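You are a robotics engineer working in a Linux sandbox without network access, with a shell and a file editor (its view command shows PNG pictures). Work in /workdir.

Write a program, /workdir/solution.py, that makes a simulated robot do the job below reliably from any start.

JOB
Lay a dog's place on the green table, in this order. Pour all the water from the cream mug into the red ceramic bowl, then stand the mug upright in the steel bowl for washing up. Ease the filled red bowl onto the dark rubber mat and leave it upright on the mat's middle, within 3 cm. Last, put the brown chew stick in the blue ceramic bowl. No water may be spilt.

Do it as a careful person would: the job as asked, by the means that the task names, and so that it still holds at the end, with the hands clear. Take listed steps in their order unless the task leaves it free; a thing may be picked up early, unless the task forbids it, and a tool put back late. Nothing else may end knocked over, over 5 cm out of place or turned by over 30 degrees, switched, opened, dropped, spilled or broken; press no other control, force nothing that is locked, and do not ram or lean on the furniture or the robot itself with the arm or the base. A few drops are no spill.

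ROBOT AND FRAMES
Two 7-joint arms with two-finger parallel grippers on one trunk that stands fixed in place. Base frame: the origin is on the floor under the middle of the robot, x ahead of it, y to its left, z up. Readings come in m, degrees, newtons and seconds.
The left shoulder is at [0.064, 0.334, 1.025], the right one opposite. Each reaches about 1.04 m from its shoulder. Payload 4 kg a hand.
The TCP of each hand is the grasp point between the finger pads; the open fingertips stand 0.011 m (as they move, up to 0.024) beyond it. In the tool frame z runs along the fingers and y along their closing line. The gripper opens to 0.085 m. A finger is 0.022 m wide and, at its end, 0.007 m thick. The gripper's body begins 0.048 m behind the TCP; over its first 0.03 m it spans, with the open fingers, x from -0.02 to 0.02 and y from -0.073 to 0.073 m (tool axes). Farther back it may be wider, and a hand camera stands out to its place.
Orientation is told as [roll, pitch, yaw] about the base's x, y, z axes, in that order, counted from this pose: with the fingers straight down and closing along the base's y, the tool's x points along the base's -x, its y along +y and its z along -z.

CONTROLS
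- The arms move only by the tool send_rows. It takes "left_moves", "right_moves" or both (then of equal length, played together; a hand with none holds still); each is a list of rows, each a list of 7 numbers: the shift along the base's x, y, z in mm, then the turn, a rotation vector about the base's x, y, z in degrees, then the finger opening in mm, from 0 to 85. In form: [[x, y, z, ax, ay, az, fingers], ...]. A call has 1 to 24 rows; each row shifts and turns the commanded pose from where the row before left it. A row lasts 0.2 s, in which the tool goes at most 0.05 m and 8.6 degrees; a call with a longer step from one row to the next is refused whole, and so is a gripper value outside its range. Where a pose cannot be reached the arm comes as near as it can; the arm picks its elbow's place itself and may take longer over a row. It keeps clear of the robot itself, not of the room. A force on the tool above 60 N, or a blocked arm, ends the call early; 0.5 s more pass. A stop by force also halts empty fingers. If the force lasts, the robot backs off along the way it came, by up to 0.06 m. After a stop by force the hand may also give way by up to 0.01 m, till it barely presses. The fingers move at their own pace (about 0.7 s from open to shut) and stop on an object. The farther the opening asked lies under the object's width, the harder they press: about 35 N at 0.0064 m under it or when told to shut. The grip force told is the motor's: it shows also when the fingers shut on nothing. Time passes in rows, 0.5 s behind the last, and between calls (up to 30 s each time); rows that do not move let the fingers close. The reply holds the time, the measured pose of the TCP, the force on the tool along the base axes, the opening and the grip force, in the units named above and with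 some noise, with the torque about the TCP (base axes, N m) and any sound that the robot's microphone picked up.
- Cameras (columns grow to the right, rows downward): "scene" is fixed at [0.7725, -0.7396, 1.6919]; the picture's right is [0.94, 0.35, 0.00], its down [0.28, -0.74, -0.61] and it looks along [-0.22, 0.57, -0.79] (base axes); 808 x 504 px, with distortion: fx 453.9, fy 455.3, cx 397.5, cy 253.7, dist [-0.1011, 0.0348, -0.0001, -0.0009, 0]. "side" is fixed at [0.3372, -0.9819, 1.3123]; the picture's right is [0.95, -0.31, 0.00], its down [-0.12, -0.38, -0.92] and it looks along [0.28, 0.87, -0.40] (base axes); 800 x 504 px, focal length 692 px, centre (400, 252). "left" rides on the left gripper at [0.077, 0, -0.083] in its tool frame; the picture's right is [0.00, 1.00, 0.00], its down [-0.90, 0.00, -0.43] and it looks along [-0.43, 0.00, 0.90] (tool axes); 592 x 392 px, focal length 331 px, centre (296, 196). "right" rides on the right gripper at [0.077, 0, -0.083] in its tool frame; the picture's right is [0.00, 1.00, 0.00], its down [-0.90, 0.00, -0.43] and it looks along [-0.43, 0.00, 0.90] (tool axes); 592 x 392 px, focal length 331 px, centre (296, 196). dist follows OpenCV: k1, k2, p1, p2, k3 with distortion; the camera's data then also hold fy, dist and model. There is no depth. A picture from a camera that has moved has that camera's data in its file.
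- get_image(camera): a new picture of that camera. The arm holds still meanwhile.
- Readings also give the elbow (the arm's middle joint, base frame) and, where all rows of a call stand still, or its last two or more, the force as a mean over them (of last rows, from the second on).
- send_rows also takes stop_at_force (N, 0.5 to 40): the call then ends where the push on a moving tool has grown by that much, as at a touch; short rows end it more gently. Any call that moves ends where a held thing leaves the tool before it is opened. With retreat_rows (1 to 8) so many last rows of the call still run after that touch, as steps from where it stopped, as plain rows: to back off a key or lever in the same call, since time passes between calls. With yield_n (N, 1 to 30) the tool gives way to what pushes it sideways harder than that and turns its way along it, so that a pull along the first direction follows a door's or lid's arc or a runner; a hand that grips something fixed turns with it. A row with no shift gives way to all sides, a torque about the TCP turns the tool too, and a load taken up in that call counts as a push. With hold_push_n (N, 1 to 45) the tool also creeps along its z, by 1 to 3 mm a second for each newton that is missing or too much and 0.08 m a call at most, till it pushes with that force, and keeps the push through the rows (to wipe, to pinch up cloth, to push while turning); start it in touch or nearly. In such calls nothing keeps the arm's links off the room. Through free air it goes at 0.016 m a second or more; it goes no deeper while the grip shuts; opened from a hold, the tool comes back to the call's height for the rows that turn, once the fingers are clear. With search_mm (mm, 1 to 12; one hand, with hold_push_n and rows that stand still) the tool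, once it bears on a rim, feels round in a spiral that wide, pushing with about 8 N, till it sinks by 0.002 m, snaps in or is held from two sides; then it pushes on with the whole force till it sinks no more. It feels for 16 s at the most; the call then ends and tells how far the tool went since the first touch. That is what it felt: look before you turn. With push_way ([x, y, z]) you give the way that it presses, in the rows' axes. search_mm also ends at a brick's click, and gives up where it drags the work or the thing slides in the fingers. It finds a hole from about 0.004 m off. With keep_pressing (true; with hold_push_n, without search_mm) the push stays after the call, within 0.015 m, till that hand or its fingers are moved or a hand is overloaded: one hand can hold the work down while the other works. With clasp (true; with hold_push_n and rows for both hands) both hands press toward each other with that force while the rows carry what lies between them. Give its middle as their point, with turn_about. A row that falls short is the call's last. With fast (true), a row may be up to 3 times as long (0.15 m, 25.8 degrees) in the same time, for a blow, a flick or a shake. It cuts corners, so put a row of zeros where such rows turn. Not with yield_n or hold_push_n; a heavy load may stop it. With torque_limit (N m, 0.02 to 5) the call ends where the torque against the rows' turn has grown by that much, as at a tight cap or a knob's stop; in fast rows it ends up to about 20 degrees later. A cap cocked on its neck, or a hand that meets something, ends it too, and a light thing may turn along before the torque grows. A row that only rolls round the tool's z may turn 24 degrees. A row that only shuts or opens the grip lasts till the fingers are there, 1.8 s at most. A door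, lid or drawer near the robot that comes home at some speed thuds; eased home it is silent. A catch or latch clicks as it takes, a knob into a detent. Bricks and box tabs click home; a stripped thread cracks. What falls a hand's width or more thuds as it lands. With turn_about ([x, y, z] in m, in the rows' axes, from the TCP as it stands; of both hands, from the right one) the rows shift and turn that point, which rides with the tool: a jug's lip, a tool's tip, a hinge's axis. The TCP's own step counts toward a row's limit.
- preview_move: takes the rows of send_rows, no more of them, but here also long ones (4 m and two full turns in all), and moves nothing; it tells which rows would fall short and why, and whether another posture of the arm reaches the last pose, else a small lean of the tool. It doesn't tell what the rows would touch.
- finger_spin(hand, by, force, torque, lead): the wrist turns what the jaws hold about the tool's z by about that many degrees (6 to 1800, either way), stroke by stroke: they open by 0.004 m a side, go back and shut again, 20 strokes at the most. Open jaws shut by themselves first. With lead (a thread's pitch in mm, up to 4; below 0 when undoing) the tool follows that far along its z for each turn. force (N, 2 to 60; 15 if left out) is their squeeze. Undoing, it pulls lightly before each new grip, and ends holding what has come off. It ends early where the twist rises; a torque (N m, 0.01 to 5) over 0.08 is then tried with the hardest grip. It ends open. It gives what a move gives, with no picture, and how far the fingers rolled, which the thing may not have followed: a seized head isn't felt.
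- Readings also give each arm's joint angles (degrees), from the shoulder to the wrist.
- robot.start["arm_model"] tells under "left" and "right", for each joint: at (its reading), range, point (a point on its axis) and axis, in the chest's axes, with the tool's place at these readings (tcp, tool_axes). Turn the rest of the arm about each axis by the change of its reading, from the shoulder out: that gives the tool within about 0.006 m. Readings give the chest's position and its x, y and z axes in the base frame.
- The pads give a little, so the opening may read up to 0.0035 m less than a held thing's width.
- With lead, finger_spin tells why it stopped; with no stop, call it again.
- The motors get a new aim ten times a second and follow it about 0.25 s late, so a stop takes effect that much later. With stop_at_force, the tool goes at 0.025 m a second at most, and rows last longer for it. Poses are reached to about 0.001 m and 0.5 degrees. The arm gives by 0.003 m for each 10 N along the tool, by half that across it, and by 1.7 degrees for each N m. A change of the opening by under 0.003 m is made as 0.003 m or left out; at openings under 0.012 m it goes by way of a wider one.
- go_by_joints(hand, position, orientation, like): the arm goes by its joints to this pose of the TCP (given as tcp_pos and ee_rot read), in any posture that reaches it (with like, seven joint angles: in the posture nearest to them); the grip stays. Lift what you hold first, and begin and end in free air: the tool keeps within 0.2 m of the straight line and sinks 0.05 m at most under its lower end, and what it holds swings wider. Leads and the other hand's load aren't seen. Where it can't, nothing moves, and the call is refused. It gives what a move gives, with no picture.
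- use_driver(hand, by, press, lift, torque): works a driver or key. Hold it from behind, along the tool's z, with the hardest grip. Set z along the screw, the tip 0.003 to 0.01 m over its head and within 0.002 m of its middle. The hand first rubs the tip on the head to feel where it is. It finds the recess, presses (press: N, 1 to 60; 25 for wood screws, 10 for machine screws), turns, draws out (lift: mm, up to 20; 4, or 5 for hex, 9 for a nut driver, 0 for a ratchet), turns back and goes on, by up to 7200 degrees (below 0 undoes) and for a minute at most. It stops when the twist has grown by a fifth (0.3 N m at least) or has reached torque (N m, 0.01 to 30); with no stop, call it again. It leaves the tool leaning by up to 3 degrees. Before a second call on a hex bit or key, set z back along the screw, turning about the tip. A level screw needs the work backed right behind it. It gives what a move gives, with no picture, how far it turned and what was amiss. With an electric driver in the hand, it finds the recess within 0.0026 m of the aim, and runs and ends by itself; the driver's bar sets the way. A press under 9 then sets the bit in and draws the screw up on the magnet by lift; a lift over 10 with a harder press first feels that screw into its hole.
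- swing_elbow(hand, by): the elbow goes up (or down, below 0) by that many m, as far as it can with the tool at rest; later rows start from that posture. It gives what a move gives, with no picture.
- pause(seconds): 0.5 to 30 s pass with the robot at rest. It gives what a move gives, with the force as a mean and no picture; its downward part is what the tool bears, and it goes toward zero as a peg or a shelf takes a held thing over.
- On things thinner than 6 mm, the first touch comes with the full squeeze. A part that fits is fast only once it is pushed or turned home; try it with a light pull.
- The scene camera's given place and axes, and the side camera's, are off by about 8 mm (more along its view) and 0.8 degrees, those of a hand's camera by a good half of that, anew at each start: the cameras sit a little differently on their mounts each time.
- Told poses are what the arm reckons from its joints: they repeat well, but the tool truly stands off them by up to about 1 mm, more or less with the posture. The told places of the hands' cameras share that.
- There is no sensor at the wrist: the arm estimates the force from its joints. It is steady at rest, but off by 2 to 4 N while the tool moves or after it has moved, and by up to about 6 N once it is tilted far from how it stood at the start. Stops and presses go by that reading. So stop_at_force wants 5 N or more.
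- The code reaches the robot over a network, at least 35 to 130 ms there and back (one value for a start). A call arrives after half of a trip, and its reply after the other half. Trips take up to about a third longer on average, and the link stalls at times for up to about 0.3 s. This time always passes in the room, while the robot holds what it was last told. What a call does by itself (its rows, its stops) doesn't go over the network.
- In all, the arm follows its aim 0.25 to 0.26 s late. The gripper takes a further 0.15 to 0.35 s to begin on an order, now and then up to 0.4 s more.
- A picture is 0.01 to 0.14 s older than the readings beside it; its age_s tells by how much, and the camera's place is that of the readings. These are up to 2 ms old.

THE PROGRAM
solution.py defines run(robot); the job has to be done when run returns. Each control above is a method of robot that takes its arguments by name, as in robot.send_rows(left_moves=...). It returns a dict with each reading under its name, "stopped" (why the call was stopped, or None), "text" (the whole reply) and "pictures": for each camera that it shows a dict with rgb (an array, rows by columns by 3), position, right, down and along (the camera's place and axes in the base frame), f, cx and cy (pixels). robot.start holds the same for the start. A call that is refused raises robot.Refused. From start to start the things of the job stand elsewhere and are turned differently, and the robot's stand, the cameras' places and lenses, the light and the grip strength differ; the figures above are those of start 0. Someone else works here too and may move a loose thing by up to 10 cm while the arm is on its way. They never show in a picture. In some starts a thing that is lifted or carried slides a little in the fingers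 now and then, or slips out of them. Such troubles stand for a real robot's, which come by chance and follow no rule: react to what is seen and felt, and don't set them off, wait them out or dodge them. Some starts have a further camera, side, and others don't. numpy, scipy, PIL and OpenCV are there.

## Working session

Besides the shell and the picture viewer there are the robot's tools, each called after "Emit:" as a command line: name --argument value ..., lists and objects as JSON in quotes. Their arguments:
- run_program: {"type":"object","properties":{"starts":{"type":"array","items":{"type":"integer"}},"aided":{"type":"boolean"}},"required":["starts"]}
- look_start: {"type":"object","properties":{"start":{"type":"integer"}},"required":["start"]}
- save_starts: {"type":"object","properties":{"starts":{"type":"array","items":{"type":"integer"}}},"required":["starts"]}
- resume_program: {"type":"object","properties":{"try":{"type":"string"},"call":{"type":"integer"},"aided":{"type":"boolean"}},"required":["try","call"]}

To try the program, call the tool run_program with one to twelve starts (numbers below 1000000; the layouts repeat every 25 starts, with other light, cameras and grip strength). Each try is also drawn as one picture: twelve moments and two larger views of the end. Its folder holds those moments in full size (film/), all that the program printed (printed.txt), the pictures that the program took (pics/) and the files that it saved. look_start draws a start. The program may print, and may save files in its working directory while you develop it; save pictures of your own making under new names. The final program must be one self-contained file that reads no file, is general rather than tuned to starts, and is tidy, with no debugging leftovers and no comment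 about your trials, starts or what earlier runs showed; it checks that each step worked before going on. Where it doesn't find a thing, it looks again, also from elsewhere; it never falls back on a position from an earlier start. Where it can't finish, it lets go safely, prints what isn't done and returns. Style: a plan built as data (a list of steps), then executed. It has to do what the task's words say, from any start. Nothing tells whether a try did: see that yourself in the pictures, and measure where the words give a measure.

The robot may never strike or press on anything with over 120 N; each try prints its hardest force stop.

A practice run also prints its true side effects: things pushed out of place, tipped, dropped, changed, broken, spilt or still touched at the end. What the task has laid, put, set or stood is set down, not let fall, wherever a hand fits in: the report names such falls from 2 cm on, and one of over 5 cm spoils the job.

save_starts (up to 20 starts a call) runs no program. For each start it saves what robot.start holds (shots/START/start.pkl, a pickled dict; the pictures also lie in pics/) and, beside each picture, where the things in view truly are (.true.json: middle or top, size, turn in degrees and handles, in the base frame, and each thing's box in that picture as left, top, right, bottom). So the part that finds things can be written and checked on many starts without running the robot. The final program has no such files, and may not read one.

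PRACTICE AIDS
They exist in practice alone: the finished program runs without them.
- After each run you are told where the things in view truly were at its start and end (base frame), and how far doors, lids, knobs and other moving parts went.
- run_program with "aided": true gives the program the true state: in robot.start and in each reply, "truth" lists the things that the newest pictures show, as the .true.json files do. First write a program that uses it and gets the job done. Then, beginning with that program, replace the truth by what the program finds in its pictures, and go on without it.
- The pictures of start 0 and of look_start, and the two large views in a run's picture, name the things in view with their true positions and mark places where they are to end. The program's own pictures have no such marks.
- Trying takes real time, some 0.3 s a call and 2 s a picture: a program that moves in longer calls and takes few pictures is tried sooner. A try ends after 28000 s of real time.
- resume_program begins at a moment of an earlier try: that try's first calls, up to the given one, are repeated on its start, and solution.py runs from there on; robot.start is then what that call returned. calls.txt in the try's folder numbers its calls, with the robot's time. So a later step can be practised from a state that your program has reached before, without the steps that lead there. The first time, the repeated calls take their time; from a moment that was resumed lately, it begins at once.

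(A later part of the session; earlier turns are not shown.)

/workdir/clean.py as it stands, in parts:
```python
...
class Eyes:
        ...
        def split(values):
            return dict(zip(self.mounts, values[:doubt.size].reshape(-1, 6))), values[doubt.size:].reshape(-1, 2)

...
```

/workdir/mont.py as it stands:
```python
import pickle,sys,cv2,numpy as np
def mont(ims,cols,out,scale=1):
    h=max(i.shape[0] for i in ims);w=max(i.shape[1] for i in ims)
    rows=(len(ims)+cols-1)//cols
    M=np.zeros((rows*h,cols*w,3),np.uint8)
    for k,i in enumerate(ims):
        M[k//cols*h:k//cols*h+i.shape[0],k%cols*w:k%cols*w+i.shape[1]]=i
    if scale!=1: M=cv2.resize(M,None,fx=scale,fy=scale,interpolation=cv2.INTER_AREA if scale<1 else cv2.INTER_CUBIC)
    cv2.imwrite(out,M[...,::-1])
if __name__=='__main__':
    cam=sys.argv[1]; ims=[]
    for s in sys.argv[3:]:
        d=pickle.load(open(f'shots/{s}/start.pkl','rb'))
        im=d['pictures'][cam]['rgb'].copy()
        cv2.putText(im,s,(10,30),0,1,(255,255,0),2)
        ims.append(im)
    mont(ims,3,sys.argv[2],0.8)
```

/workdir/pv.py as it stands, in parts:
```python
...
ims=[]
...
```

```bash
cd /workdir && for s in 20818 21022; do sed -n 14,44p runs/029_start$s/calls.txt | tr '\n' ';'; echo; ls runs/029_start$s/pics | grep png | head -26 | tr '\n' ' '; echo; done; sed -n 12,36p runs/029_start20920/calls.txt | tr '\n' ';';ls runs/029_start20920/pics | grep png | head -20 | tr '\n' ' '
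```

```text
14 39.2 s go_by_joints;15 59.7 s go_by_joints;16 61.7 s send_rows;17 61.8 s get_image;18 64.5 s send_rows;19 64.5 s get_image;20 66.7 s send_rows;21 66.8 s get_image;22 68.7 s send_rows;23 68.8 s get_image;24 70.7 s send_rows;25 70.8 s get_image;26 72.7 s send_rows;27 75.1 s send_rows;28 75.2 s get_image;29 77.5 s send_rows;30 79.5 s send_rows;31 82.4 s send_rows;32 84.2 s send_rows;33 94.8 s go_by_joints;34 94.9 s get_image;35 95.0 s get_image;36 101.6 s go_by_joints;37 101.6 s get_image;38 106.6 s go_by_joints;39 106.7 s get_image;40 109.1 s go_by_joints;41 114.9 s go_by_joints;42 115.0 s get_image;43 119.2 s go_by_joints;44 119.3 s get_image;
000_left.png 000_right.png 000_scene.png 000_side.png 005_scene.png 006_side.png 009_right.png 011_right.png 016_left.png 018_left.png 024_left.png 026_left.png 029_left.png 031_left.png 033_left.png 037_left.png 045_scene.png 046_side.png 049_right.png 051_right.png 056_left.png 058_left.png 064_right.png 066_right.png 069_right.png 071_right.png 
14 42.1 s go_by_joints;15 57.9 s go_by_joints;16 60.0 s send_rows;17 60.1 s get_image;18 62.6 s send_rows;19 62.7 s get_image;20 64.9 s send_rows;21 65.1 s get_image;22 67.1 s send_rows;23 67.2 s get_image;24 69.1 s send_rows;25 69.3 s get_image;26 71.2 s send_rows;27 73.7 s send_rows;28 73.8 s get_image;29 75.9 s send_rows;30 76.0 s get_image;31 76.2 s get_image;32 78.6 s send_rows;33 80.4 s send_rows;34 83.5 s send_rows;35 85.3 s send_rows;36 90.1 s go_by_joints;37 90.3 s get_image;38 90.5 s get_image;39 95.5 s go_by_joints;40 95.7 s get_image;41 100.3 s go_by_joints;42 100.5 s get_image;43 103.5 s go_by_joints;44 109.3 s go_by_joints;
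000_left.png 000_right.png 000_scene.png 000_side.png 005_scene.png 006_side.png 009_right.png 011_right.png 016_left.png 018_left.png 024_right.png 026_right.png 029_right.png 031_right.png 033_right.png 037_right.png 039_right.png 040_scene.png 048_scene.png 049_side.png 052_right.png 054_right.png 059_left.png 061_left.png 067_right.png 069_right.png 
12 35.2 s go_by_joints;13 35.3 s get_image;14 38.4 s go_by_joints;15 46.8 s go_by_joints;16 46.9 s get_image;17 47.0 s get_image;18 52.7 s go_by_joints;19 52.8 s get_image;20 57.1 s go_by_joints;21 57.2 s get_image;22 60.0 s go_by_joints;23 66.0 s go_by_joints;24 66.0 s get_image;25 70.2 s go_by_joints;26 70.3 s get_image;27 73.4 s go_by_joints;28 84.2 s go_by_joints;29 86.6 s send_rows;30 86.7 s get_image;31 89.1 s send_rows;32 89.2 s get_image;33 91.3 s send_rows;34 91.4 s get_image;35 93.3 s send_rows;36 93.4 s get_image;000_left.png 000_right.png 000_scene.png 000_side.png 005_scene.png 006_side.png 009_right.png 011_right.png 016_left.png 018_left.png 023_scene.png 024_side.png 027_right.png 029_right.png 034_left.png 036_left.png 042_left.png 044_left.png 047_left.png 049_left.png 
```

```bash
cd /workdir && ls && ls runs | tail -20 && wc -l solution.py && cmp solution.py old/final_v2.py && cat pv.py
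```

```text
__pycache__
build.sh
clean.py
dbgnote.py
dev
e1.py
e2.py
e3.py
ed.py
ev.py
ev2.py
ev3.py
evb.py
evb2.py
evm.py
evm2.py
fz.py
im.py
j4.py
jolt.py
lay.py
mem.py
mkbowl.py
mont.py
old
pics
pl.py
pm.py
pourpics.py
pv.py
rep20.py
rep33.py
replay.py
rp.py
runs
shots
solution.py
spoil.py
start0
summ.py
t1.py
t2.py
t3.py
t4.py
t5.py
t6.py
t7.py
t8.py
t9.py
tb.py
tr.py
v
vb.py
wet.py
wet2.py
026_start4004
026_start5005
026_start6007
026_start7008
026_start8010
026_start9011
027_start9011
028_start9011
029_start20011
029_start20101
029_start20203
029_start20306
029_start20409
029_start20512
029_start20615
029_start20717
029_start20818
029_start20920
029_start21022
029_start21124
1573 solution.py
# usage: pv.py cols scale dir:name,name ...
import sys,cv2,glob
from mont import mont
ims=[]
for a in sys.argv[3:]:
    d,ns=a.split(':'); r,s=d.split('_'); d=f'runs/{int(r):03d}_start{s}/pics/'
    allp=sorted(glob.glob(d+'*.png'))
    for n in ns.split(','):
        if n.startswith('-'): fs=[allp[int(n)]]
        elif '-' in n: lo,hi=map(int,n.split('-')); fs=[f for f in allp if lo<=int(f.split('/')[-1][:3])<=hi]
        else: fs=glob.glob(d+f'{int(n):03d}_*.png')
        for f in fs:
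            im=cv2.imread(f)[...,::-1].copy()
            if im.shape[1]>600: im=cv2.resize(im,(592,int(im.shape[0]*592/im.shape[1])),interpolation=cv2.INTER_AREA)
            cv2.putText(im,s+' '+f.split('/')[-1][:-4],(5,18),0,0.6,(255,255,0),2); ims.append(im)
mont(ims,int(sys.argv[1]),'/workdir/v/a.png',float(sys.argv[2]))
```

```bash
cd /workdir && cat runs/029_start20818/printed.txt; cat runs/029_start21022/printed.txt; cat runs/029_start20920/printed.txt; ls runs/029_start20818 runs/029_start20818/film runs/029_start20818/pics | head -150; python3 pv.py 3 0.9 29_20818:37,45,49,51,56,58
```

```text
look over the table with the hands clear
pour the water into the red bowl
  setback: stopped in row 6 (left hand): the held thing left the tool; the commanded pose is now the measured one
look over the table with the hands clear
pour the water into the red bowl
stand the mug in the steel bowl
look over the table with the hands clear
ease the red bowl onto the mat
look over the table with the hands clear
put the stick in the blue bowl
look over the table with the hands clear
the dog's place is laid
look over the table with the hands clear
pour the water into the red bowl
  setback: stopped in row 7 (right hand): the held thing left the tool; the commanded pose is now the measured one
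look over the table with the hands clear
pour the water into the red bowl
stand the mug in the steel bowl
look over the table with the hands clear
ease the red bowl onto the mat
  setback: the red bowl is sliding out of the fingers
look over the table with the hands clear
ease the red bowl onto the mat
look over the table with the hands clear
put the stick in the blue bowl
look over the table with the hands clear
the dog's place is laid
look over the table with the hands clear
pour the water into the red bowl
  setback: no way was found to take the mug to where it belongs
look over the table with the hands clear
pour the water into the red bowl
stand the mug in the steel bowl
look over the table with the hands clear
ease the red bowl onto the mat
look over the table with the hands clear
put the stick in the blue bowl
look over the table with the hands clear
the dog's place is laid
runs/029_start20818:
calls.txt
film
film.png
pics
printed.txt
solution.py

runs/029_start20818/film:
00_0s.png
01_18s.png
02_60s.png
03_102s.png
04_134s.png
05_169s.png
06_207s.png
07_261s.png
08_272s.png
09_291s.png
10_358s.png
11_424s.png

runs/029_start20818/pics:
000_left.json
000_left.png
000_right.json
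000_right.png
000_scene.json
000_scene.png
000_side.json
000_side.png
005_scene.json
005_scene.png
006_side.json
006_side.png
009_right.json
009_right.png
011_right.json
011_right.png
016_left.json
016_left.png
018_left.json
018_left.png
024_left.json
024_left.png
026_left.json
026_left.png
029_left.json
029_left.png
031_left.json
031_left.png
033_left.json
033_left.png
037_left.json
037_left.png
045_scene.json
045_scene.png
046_side.json
046_side.png
049_right.json
049_right.png
051_right.json
051_right.png
056_left.json
056_left.png
058_left.json
058_left.png
064_right.json
064_right.png
066_right.json
066_right.png
069_right.json
069_right.png
071_right.json
071_right.png
073_right.json
073_right.png
077_right.json
077_right.png
079_right.json
079_right.png
081_right.json
081_right.png
084_right.json
084_right.png
086_right.json
086_right.png
091_right.json
091_right.png
093_right.json
093_right.png
094_right.json
094_right.png
097_right.json
097_right.png
099_right.json
099_right.png
101_right.json
101_right.png
102_scene.json
102_scene.png
110_scene.json
110_scene.png
111_side.json
111_side.png
113_right.json
113_right.png
115_right.json
115_right.png
119_left.json
119_left.png
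121_left.json
121_left.png
128_right.json
128_right.png
130_right.json
130_right.png
132_right.json
132_right.png
134_right.json
134_right.png
136_right.json
136_right.png
140_right.json
140_right.png
142_right.json
142_right.png
143_scene.json
143_scene.png
145_right.json
145_right.png
146_scene.json
146_scene.png
148_right.json
148_right.png
149_scene.json
149_scene.png
151_right.json
151_right.png
152_scene.json
152_scene.png
154_right.json
154_right.png
155_scene.json
155_scene.png
157_right.json
157_right.png
158_scene.json
158_scene.png
160_right.json
```

View /workdir/v/a.png

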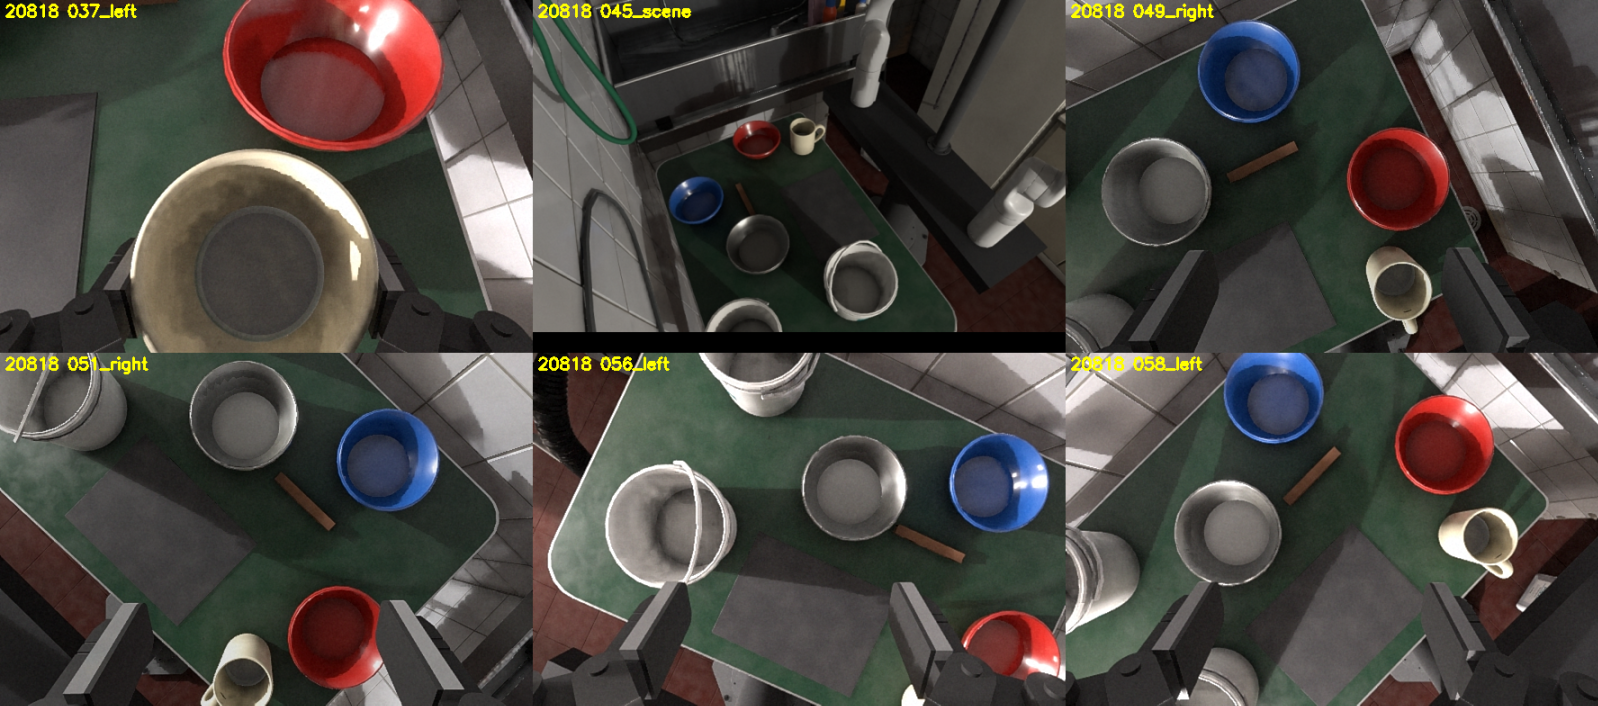

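```bash
cd /workdir && python3 pv.py 3 0.9 29_21022:37,39,40,48,52,54,59; sed -n 20,45p runs/029_start21022/calls.txt | cut -c1-260
```

```text
20 64.9 s send_rows
21 65.1 s get_image
22 67.1 s send_rows
23 67.2 s get_image
24 69.1 s send_rows
25 69.3 s get_image
26 71.2 s send_rows
27 73.7 s send_rows
28 73.8 s get_image
29 75.9 s send_rows
30 76.0 s get_image
31 76.2 s get_image
32 78.6 s send_rows
33 80.4 s send_rows
34 83.5 s send_rows
35 85.3 s send_rows
36 90.1 s go_by_joints
37 90.3 s get_image
38 90.5 s get_image
39 95.5 s go_by_joints
40 95.7 s get_image
41 100.3 s go_by_joints
42 100.5 s get_image
43 103.5 s go_by_joints
44 109.3 s go_by_joints
45 109.6 s get_image
```

View /workdir/v/a.png

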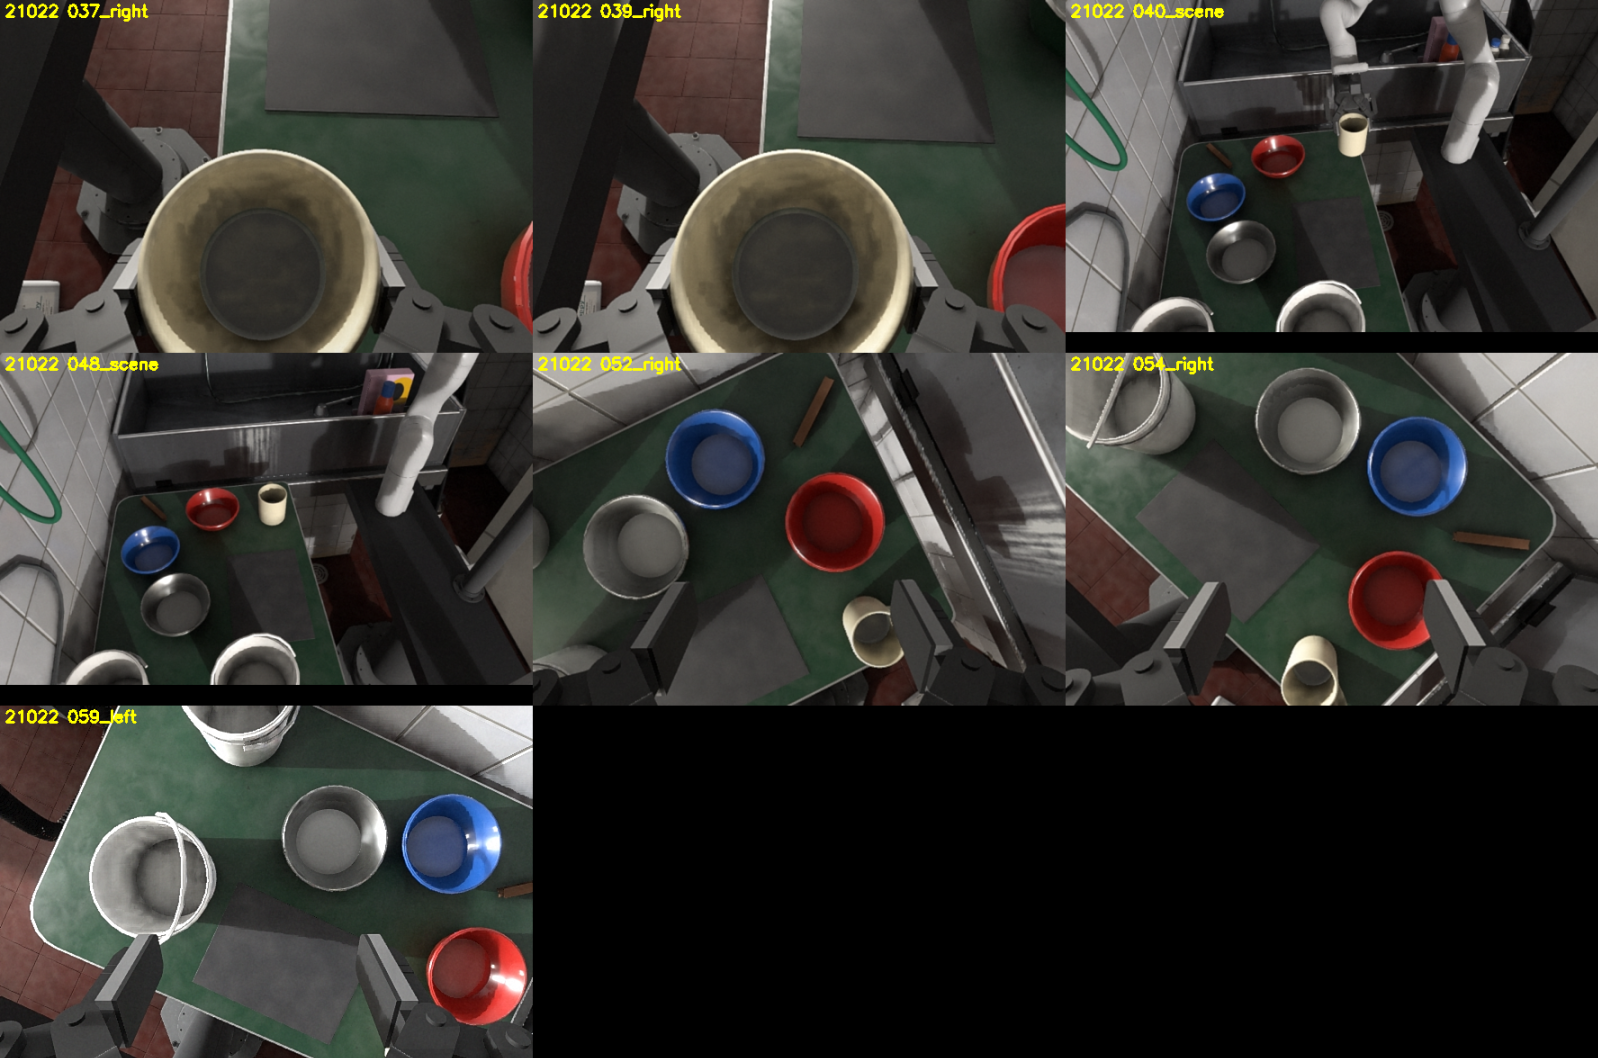

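```bash
cd /workdir && cat > endv.py <<'EOF'
import sys,glob,cv2
from mont import mont
r=sys.argv[1]; ims=[]
for d in sorted(glob.glob(f'runs/{r}_start*')):
    f=sorted(glob.glob(d+'/film/*.png'))[-1]
    im=cv2.imread(f)[...,::-1].copy()
    print(d,im.shape)
    im=cv2.resize(im,(640,int(im.shape[0]*640/im.shape[1])),interpolation=cv2.INTER_AREA)
    cv2.putText(im,d.split('start')[-1]+' '+f.split('/')[-1][:-4],(5,18),0,0.6,(255,255,0),2); ims.append(im)
mont(ims,3,'/workdir/v/b.png',1.0)
EOF
python3 endv.py 029; python3 pv.py 3 0.9 29_20920:9,11,16,18,27,29
```

```text
runs/029_start20011 (400, 640, 3)
runs/029_start20101 (400, 640, 3)
runs/029_start20203 (400, 640, 3)
runs/029_start20306 (400, 640, 3)
runs/029_start20409 (400, 640, 3)
runs/029_start20512 (400, 640, 3)
runs/029_start20615 (400, 640, 3)
runs/029_start20717 (400, 640, 3)
runs/029_start20818 (400, 640, 3)
runs/029_start20920 (400, 640, 3)
runs/029_start21022 (400, 640, 3)
runs/029_start21124 (400, 640, 3)
```

View /workdir/v/b.png

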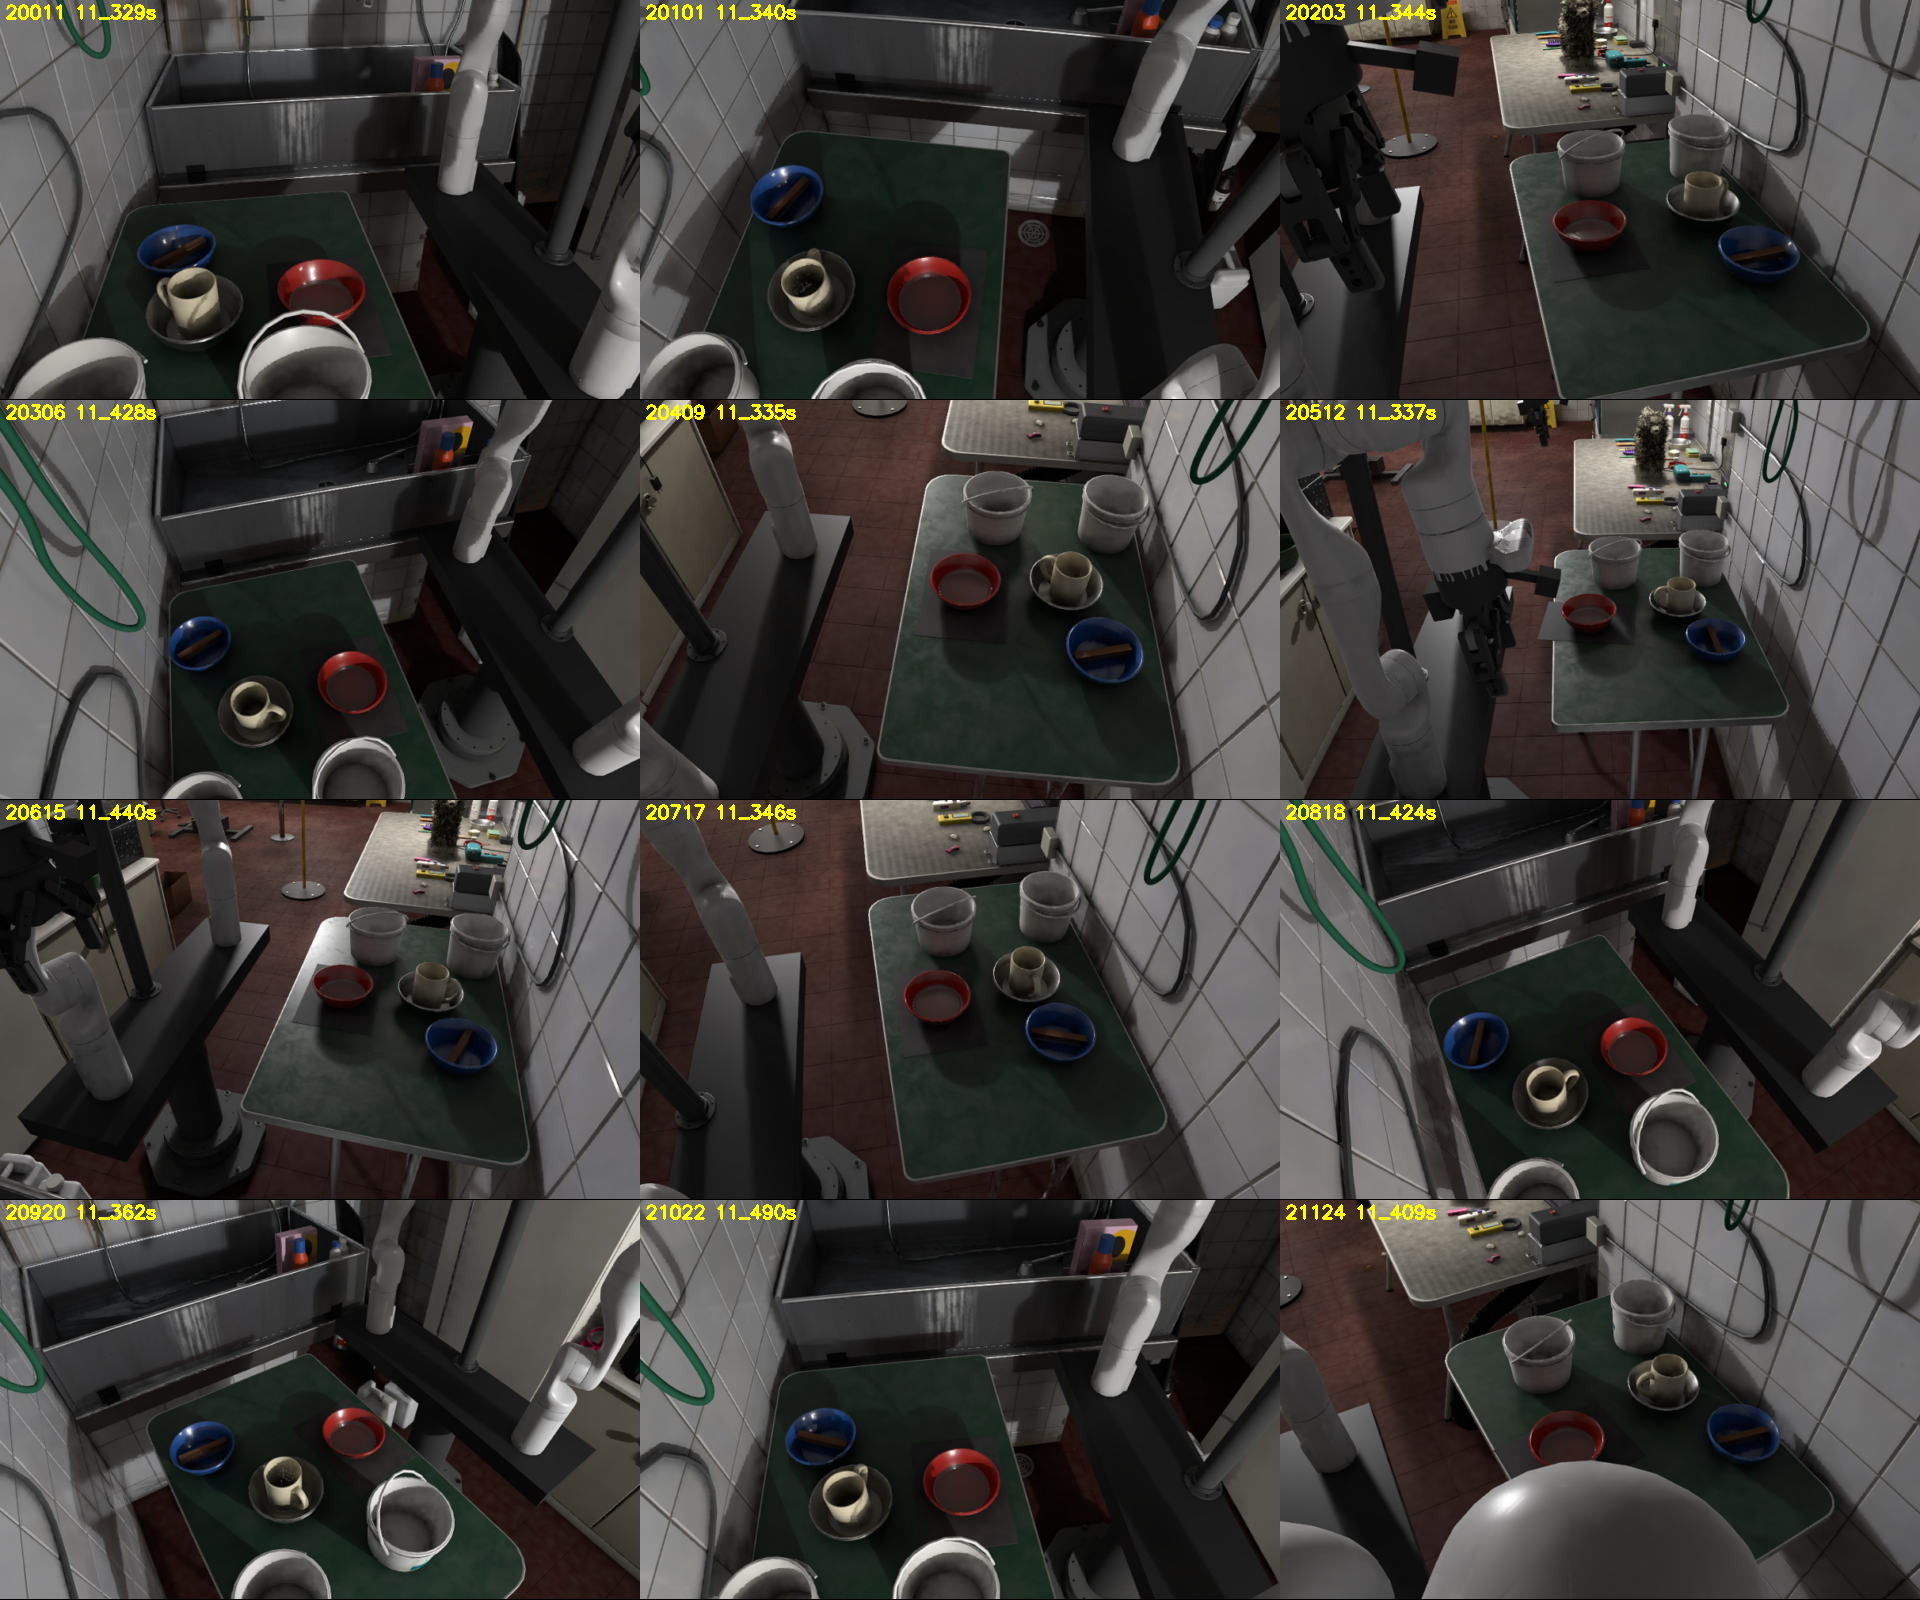

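View /workdir/v/a.png

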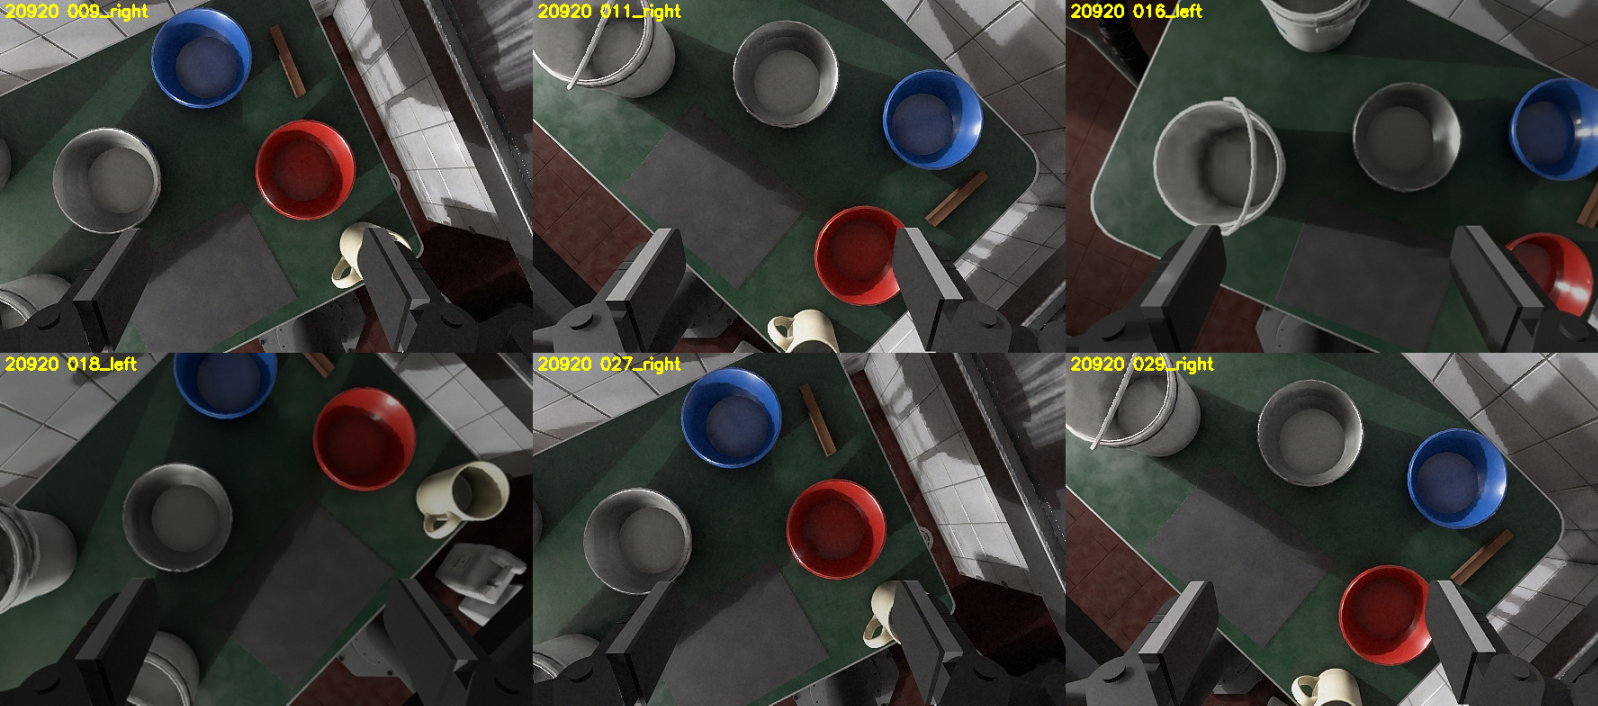

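```bash
cd /workdir && ls runs/029_start20101/pics/*.png | sed 's/.*\///' | tr '\n' ' '; echo; ls runs/029_start20920/pics/*.png | sed 's/.*\///' | tr '\n' ' '; echo; python3 - <<'EOF'
import cv2,glob,numpy as np
from mont import mont
ims=[]
for s,(x,y) in (('20101',(168,285)),('20920',(287,280))):
    fs=sorted(glob.glob(f'runs/029_start{s}/film/*.png'))
    for f in fs[-4:]:
        im=cv2.imread(f)[...,::-1]
        c=im[y-50:y+50,x-50:x+50].astype(float)
        c=np.clip(255*(c/255)**0.6,0,255).astype(np.uint8)
        c=cv2.resize(c,(400,400),interpolation=cv2.INTER_CUBIC)
        cv2.putText(c,s+' '+f.split('/')[-1][:-4],(5,18),0,0.6,(255,255,0),2); ims.append(c)
mont(ims,4,'v/b.png',1.0)
EOF
```

```text
000_left.png 000_right.png 000_scene.png 000_side.png 005_scene.png 006_side.png 009_right.png 011_right.png 016_left.png 018_left.png 024_left.png 026_left.png 029_left.png 031_left.png 033_left.png 037_left.png 039_left.png 042_left.png 044_left.png 047_left.png 052_left.png 055_left.png 056_left.png 058_left.png 059_scene.png 060_side.png 062_left.png 065_left.png 066_scene.png 075_scene.png 076_side.png 079_right.png 081_right.png 085_left.png 088_left.png 094_left.png 096_left.png 099_left.png 101_left.png 103_left.png 106_left.png 109_left.png 110_scene.png 112_left.png 113_scene.png 115_left.png 116_scene.png 118_left.png 119_scene.png 121_left.png 122_scene.png 124_left.png 125_scene.png 127_left.png 128_scene.png 130_left.png 131_scene.png 133_left.png 134_scene.png 136_left.png 137_scene.png 139_left.png 140_scene.png 142_left.png 143_scene.png 145_left.png 146_scene.png 154_scene.png 155_side.png 157_right.png 159_right.png 163_left.png 165_left.png 172_right.png 174_right.png 176_right.png 178_right.png 180_right.png 184_right.png 186_right.png 187_scene.png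 189_right.png 198_scene.png 199_side.png 201_right.png 203_right.png 207_left.png 209_left.png 
000_left.png 000_right.png 000_scene.png 000_side.png 005_scene.png 006_side.png 009_right.png 011_right.png 016_left.png 018_left.png 023_scene.png 024_side.png 027_right.png 029_right.png 034_left.png 036_left.png 042_left.png 044_left.png 047_left.png 049_left.png 051_left.png 055_left.png 058_left.png 059_scene.png 061_left.png 064_left.png 066_left.png 067_scene.png 072_left.png 075_left.png 076_left.png 078_left.png 079_scene.png 081_left.png 083_left.png 084_scene.png 093_scene.png 094_side.png 096_right.png 099_right.png 102_left.png 105_left.png 111_left.png 113_left.png 115_left.png 118_left.png 120_left.png 123_left.png 125_left.png 126_scene.png 128_left.png 129_scene.png 131_left.png 132_scene.png 134_left.png 135_scene.png 137_left.png 138_scene.png 140_left.png 141_scene.png 143_left.png 144_scene.png 146_left.png 147_scene.png 149_left.png 150_scene.png 152_left.png 153_scene.png 155_left.png 156_scene.png 158_left.png 159_scene.png 167_scene.png 168_side.png 170_right.png 172_right.png 176_left.png 178_left.png 184_right.png 186_right.png 188_right.png 190_right.png 192_right.png 196_right.png 198_right.png 200_right.png 209_scene.png 210_side.png 212_right.png 214_right.png 218_left.png 220_left.png 
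```

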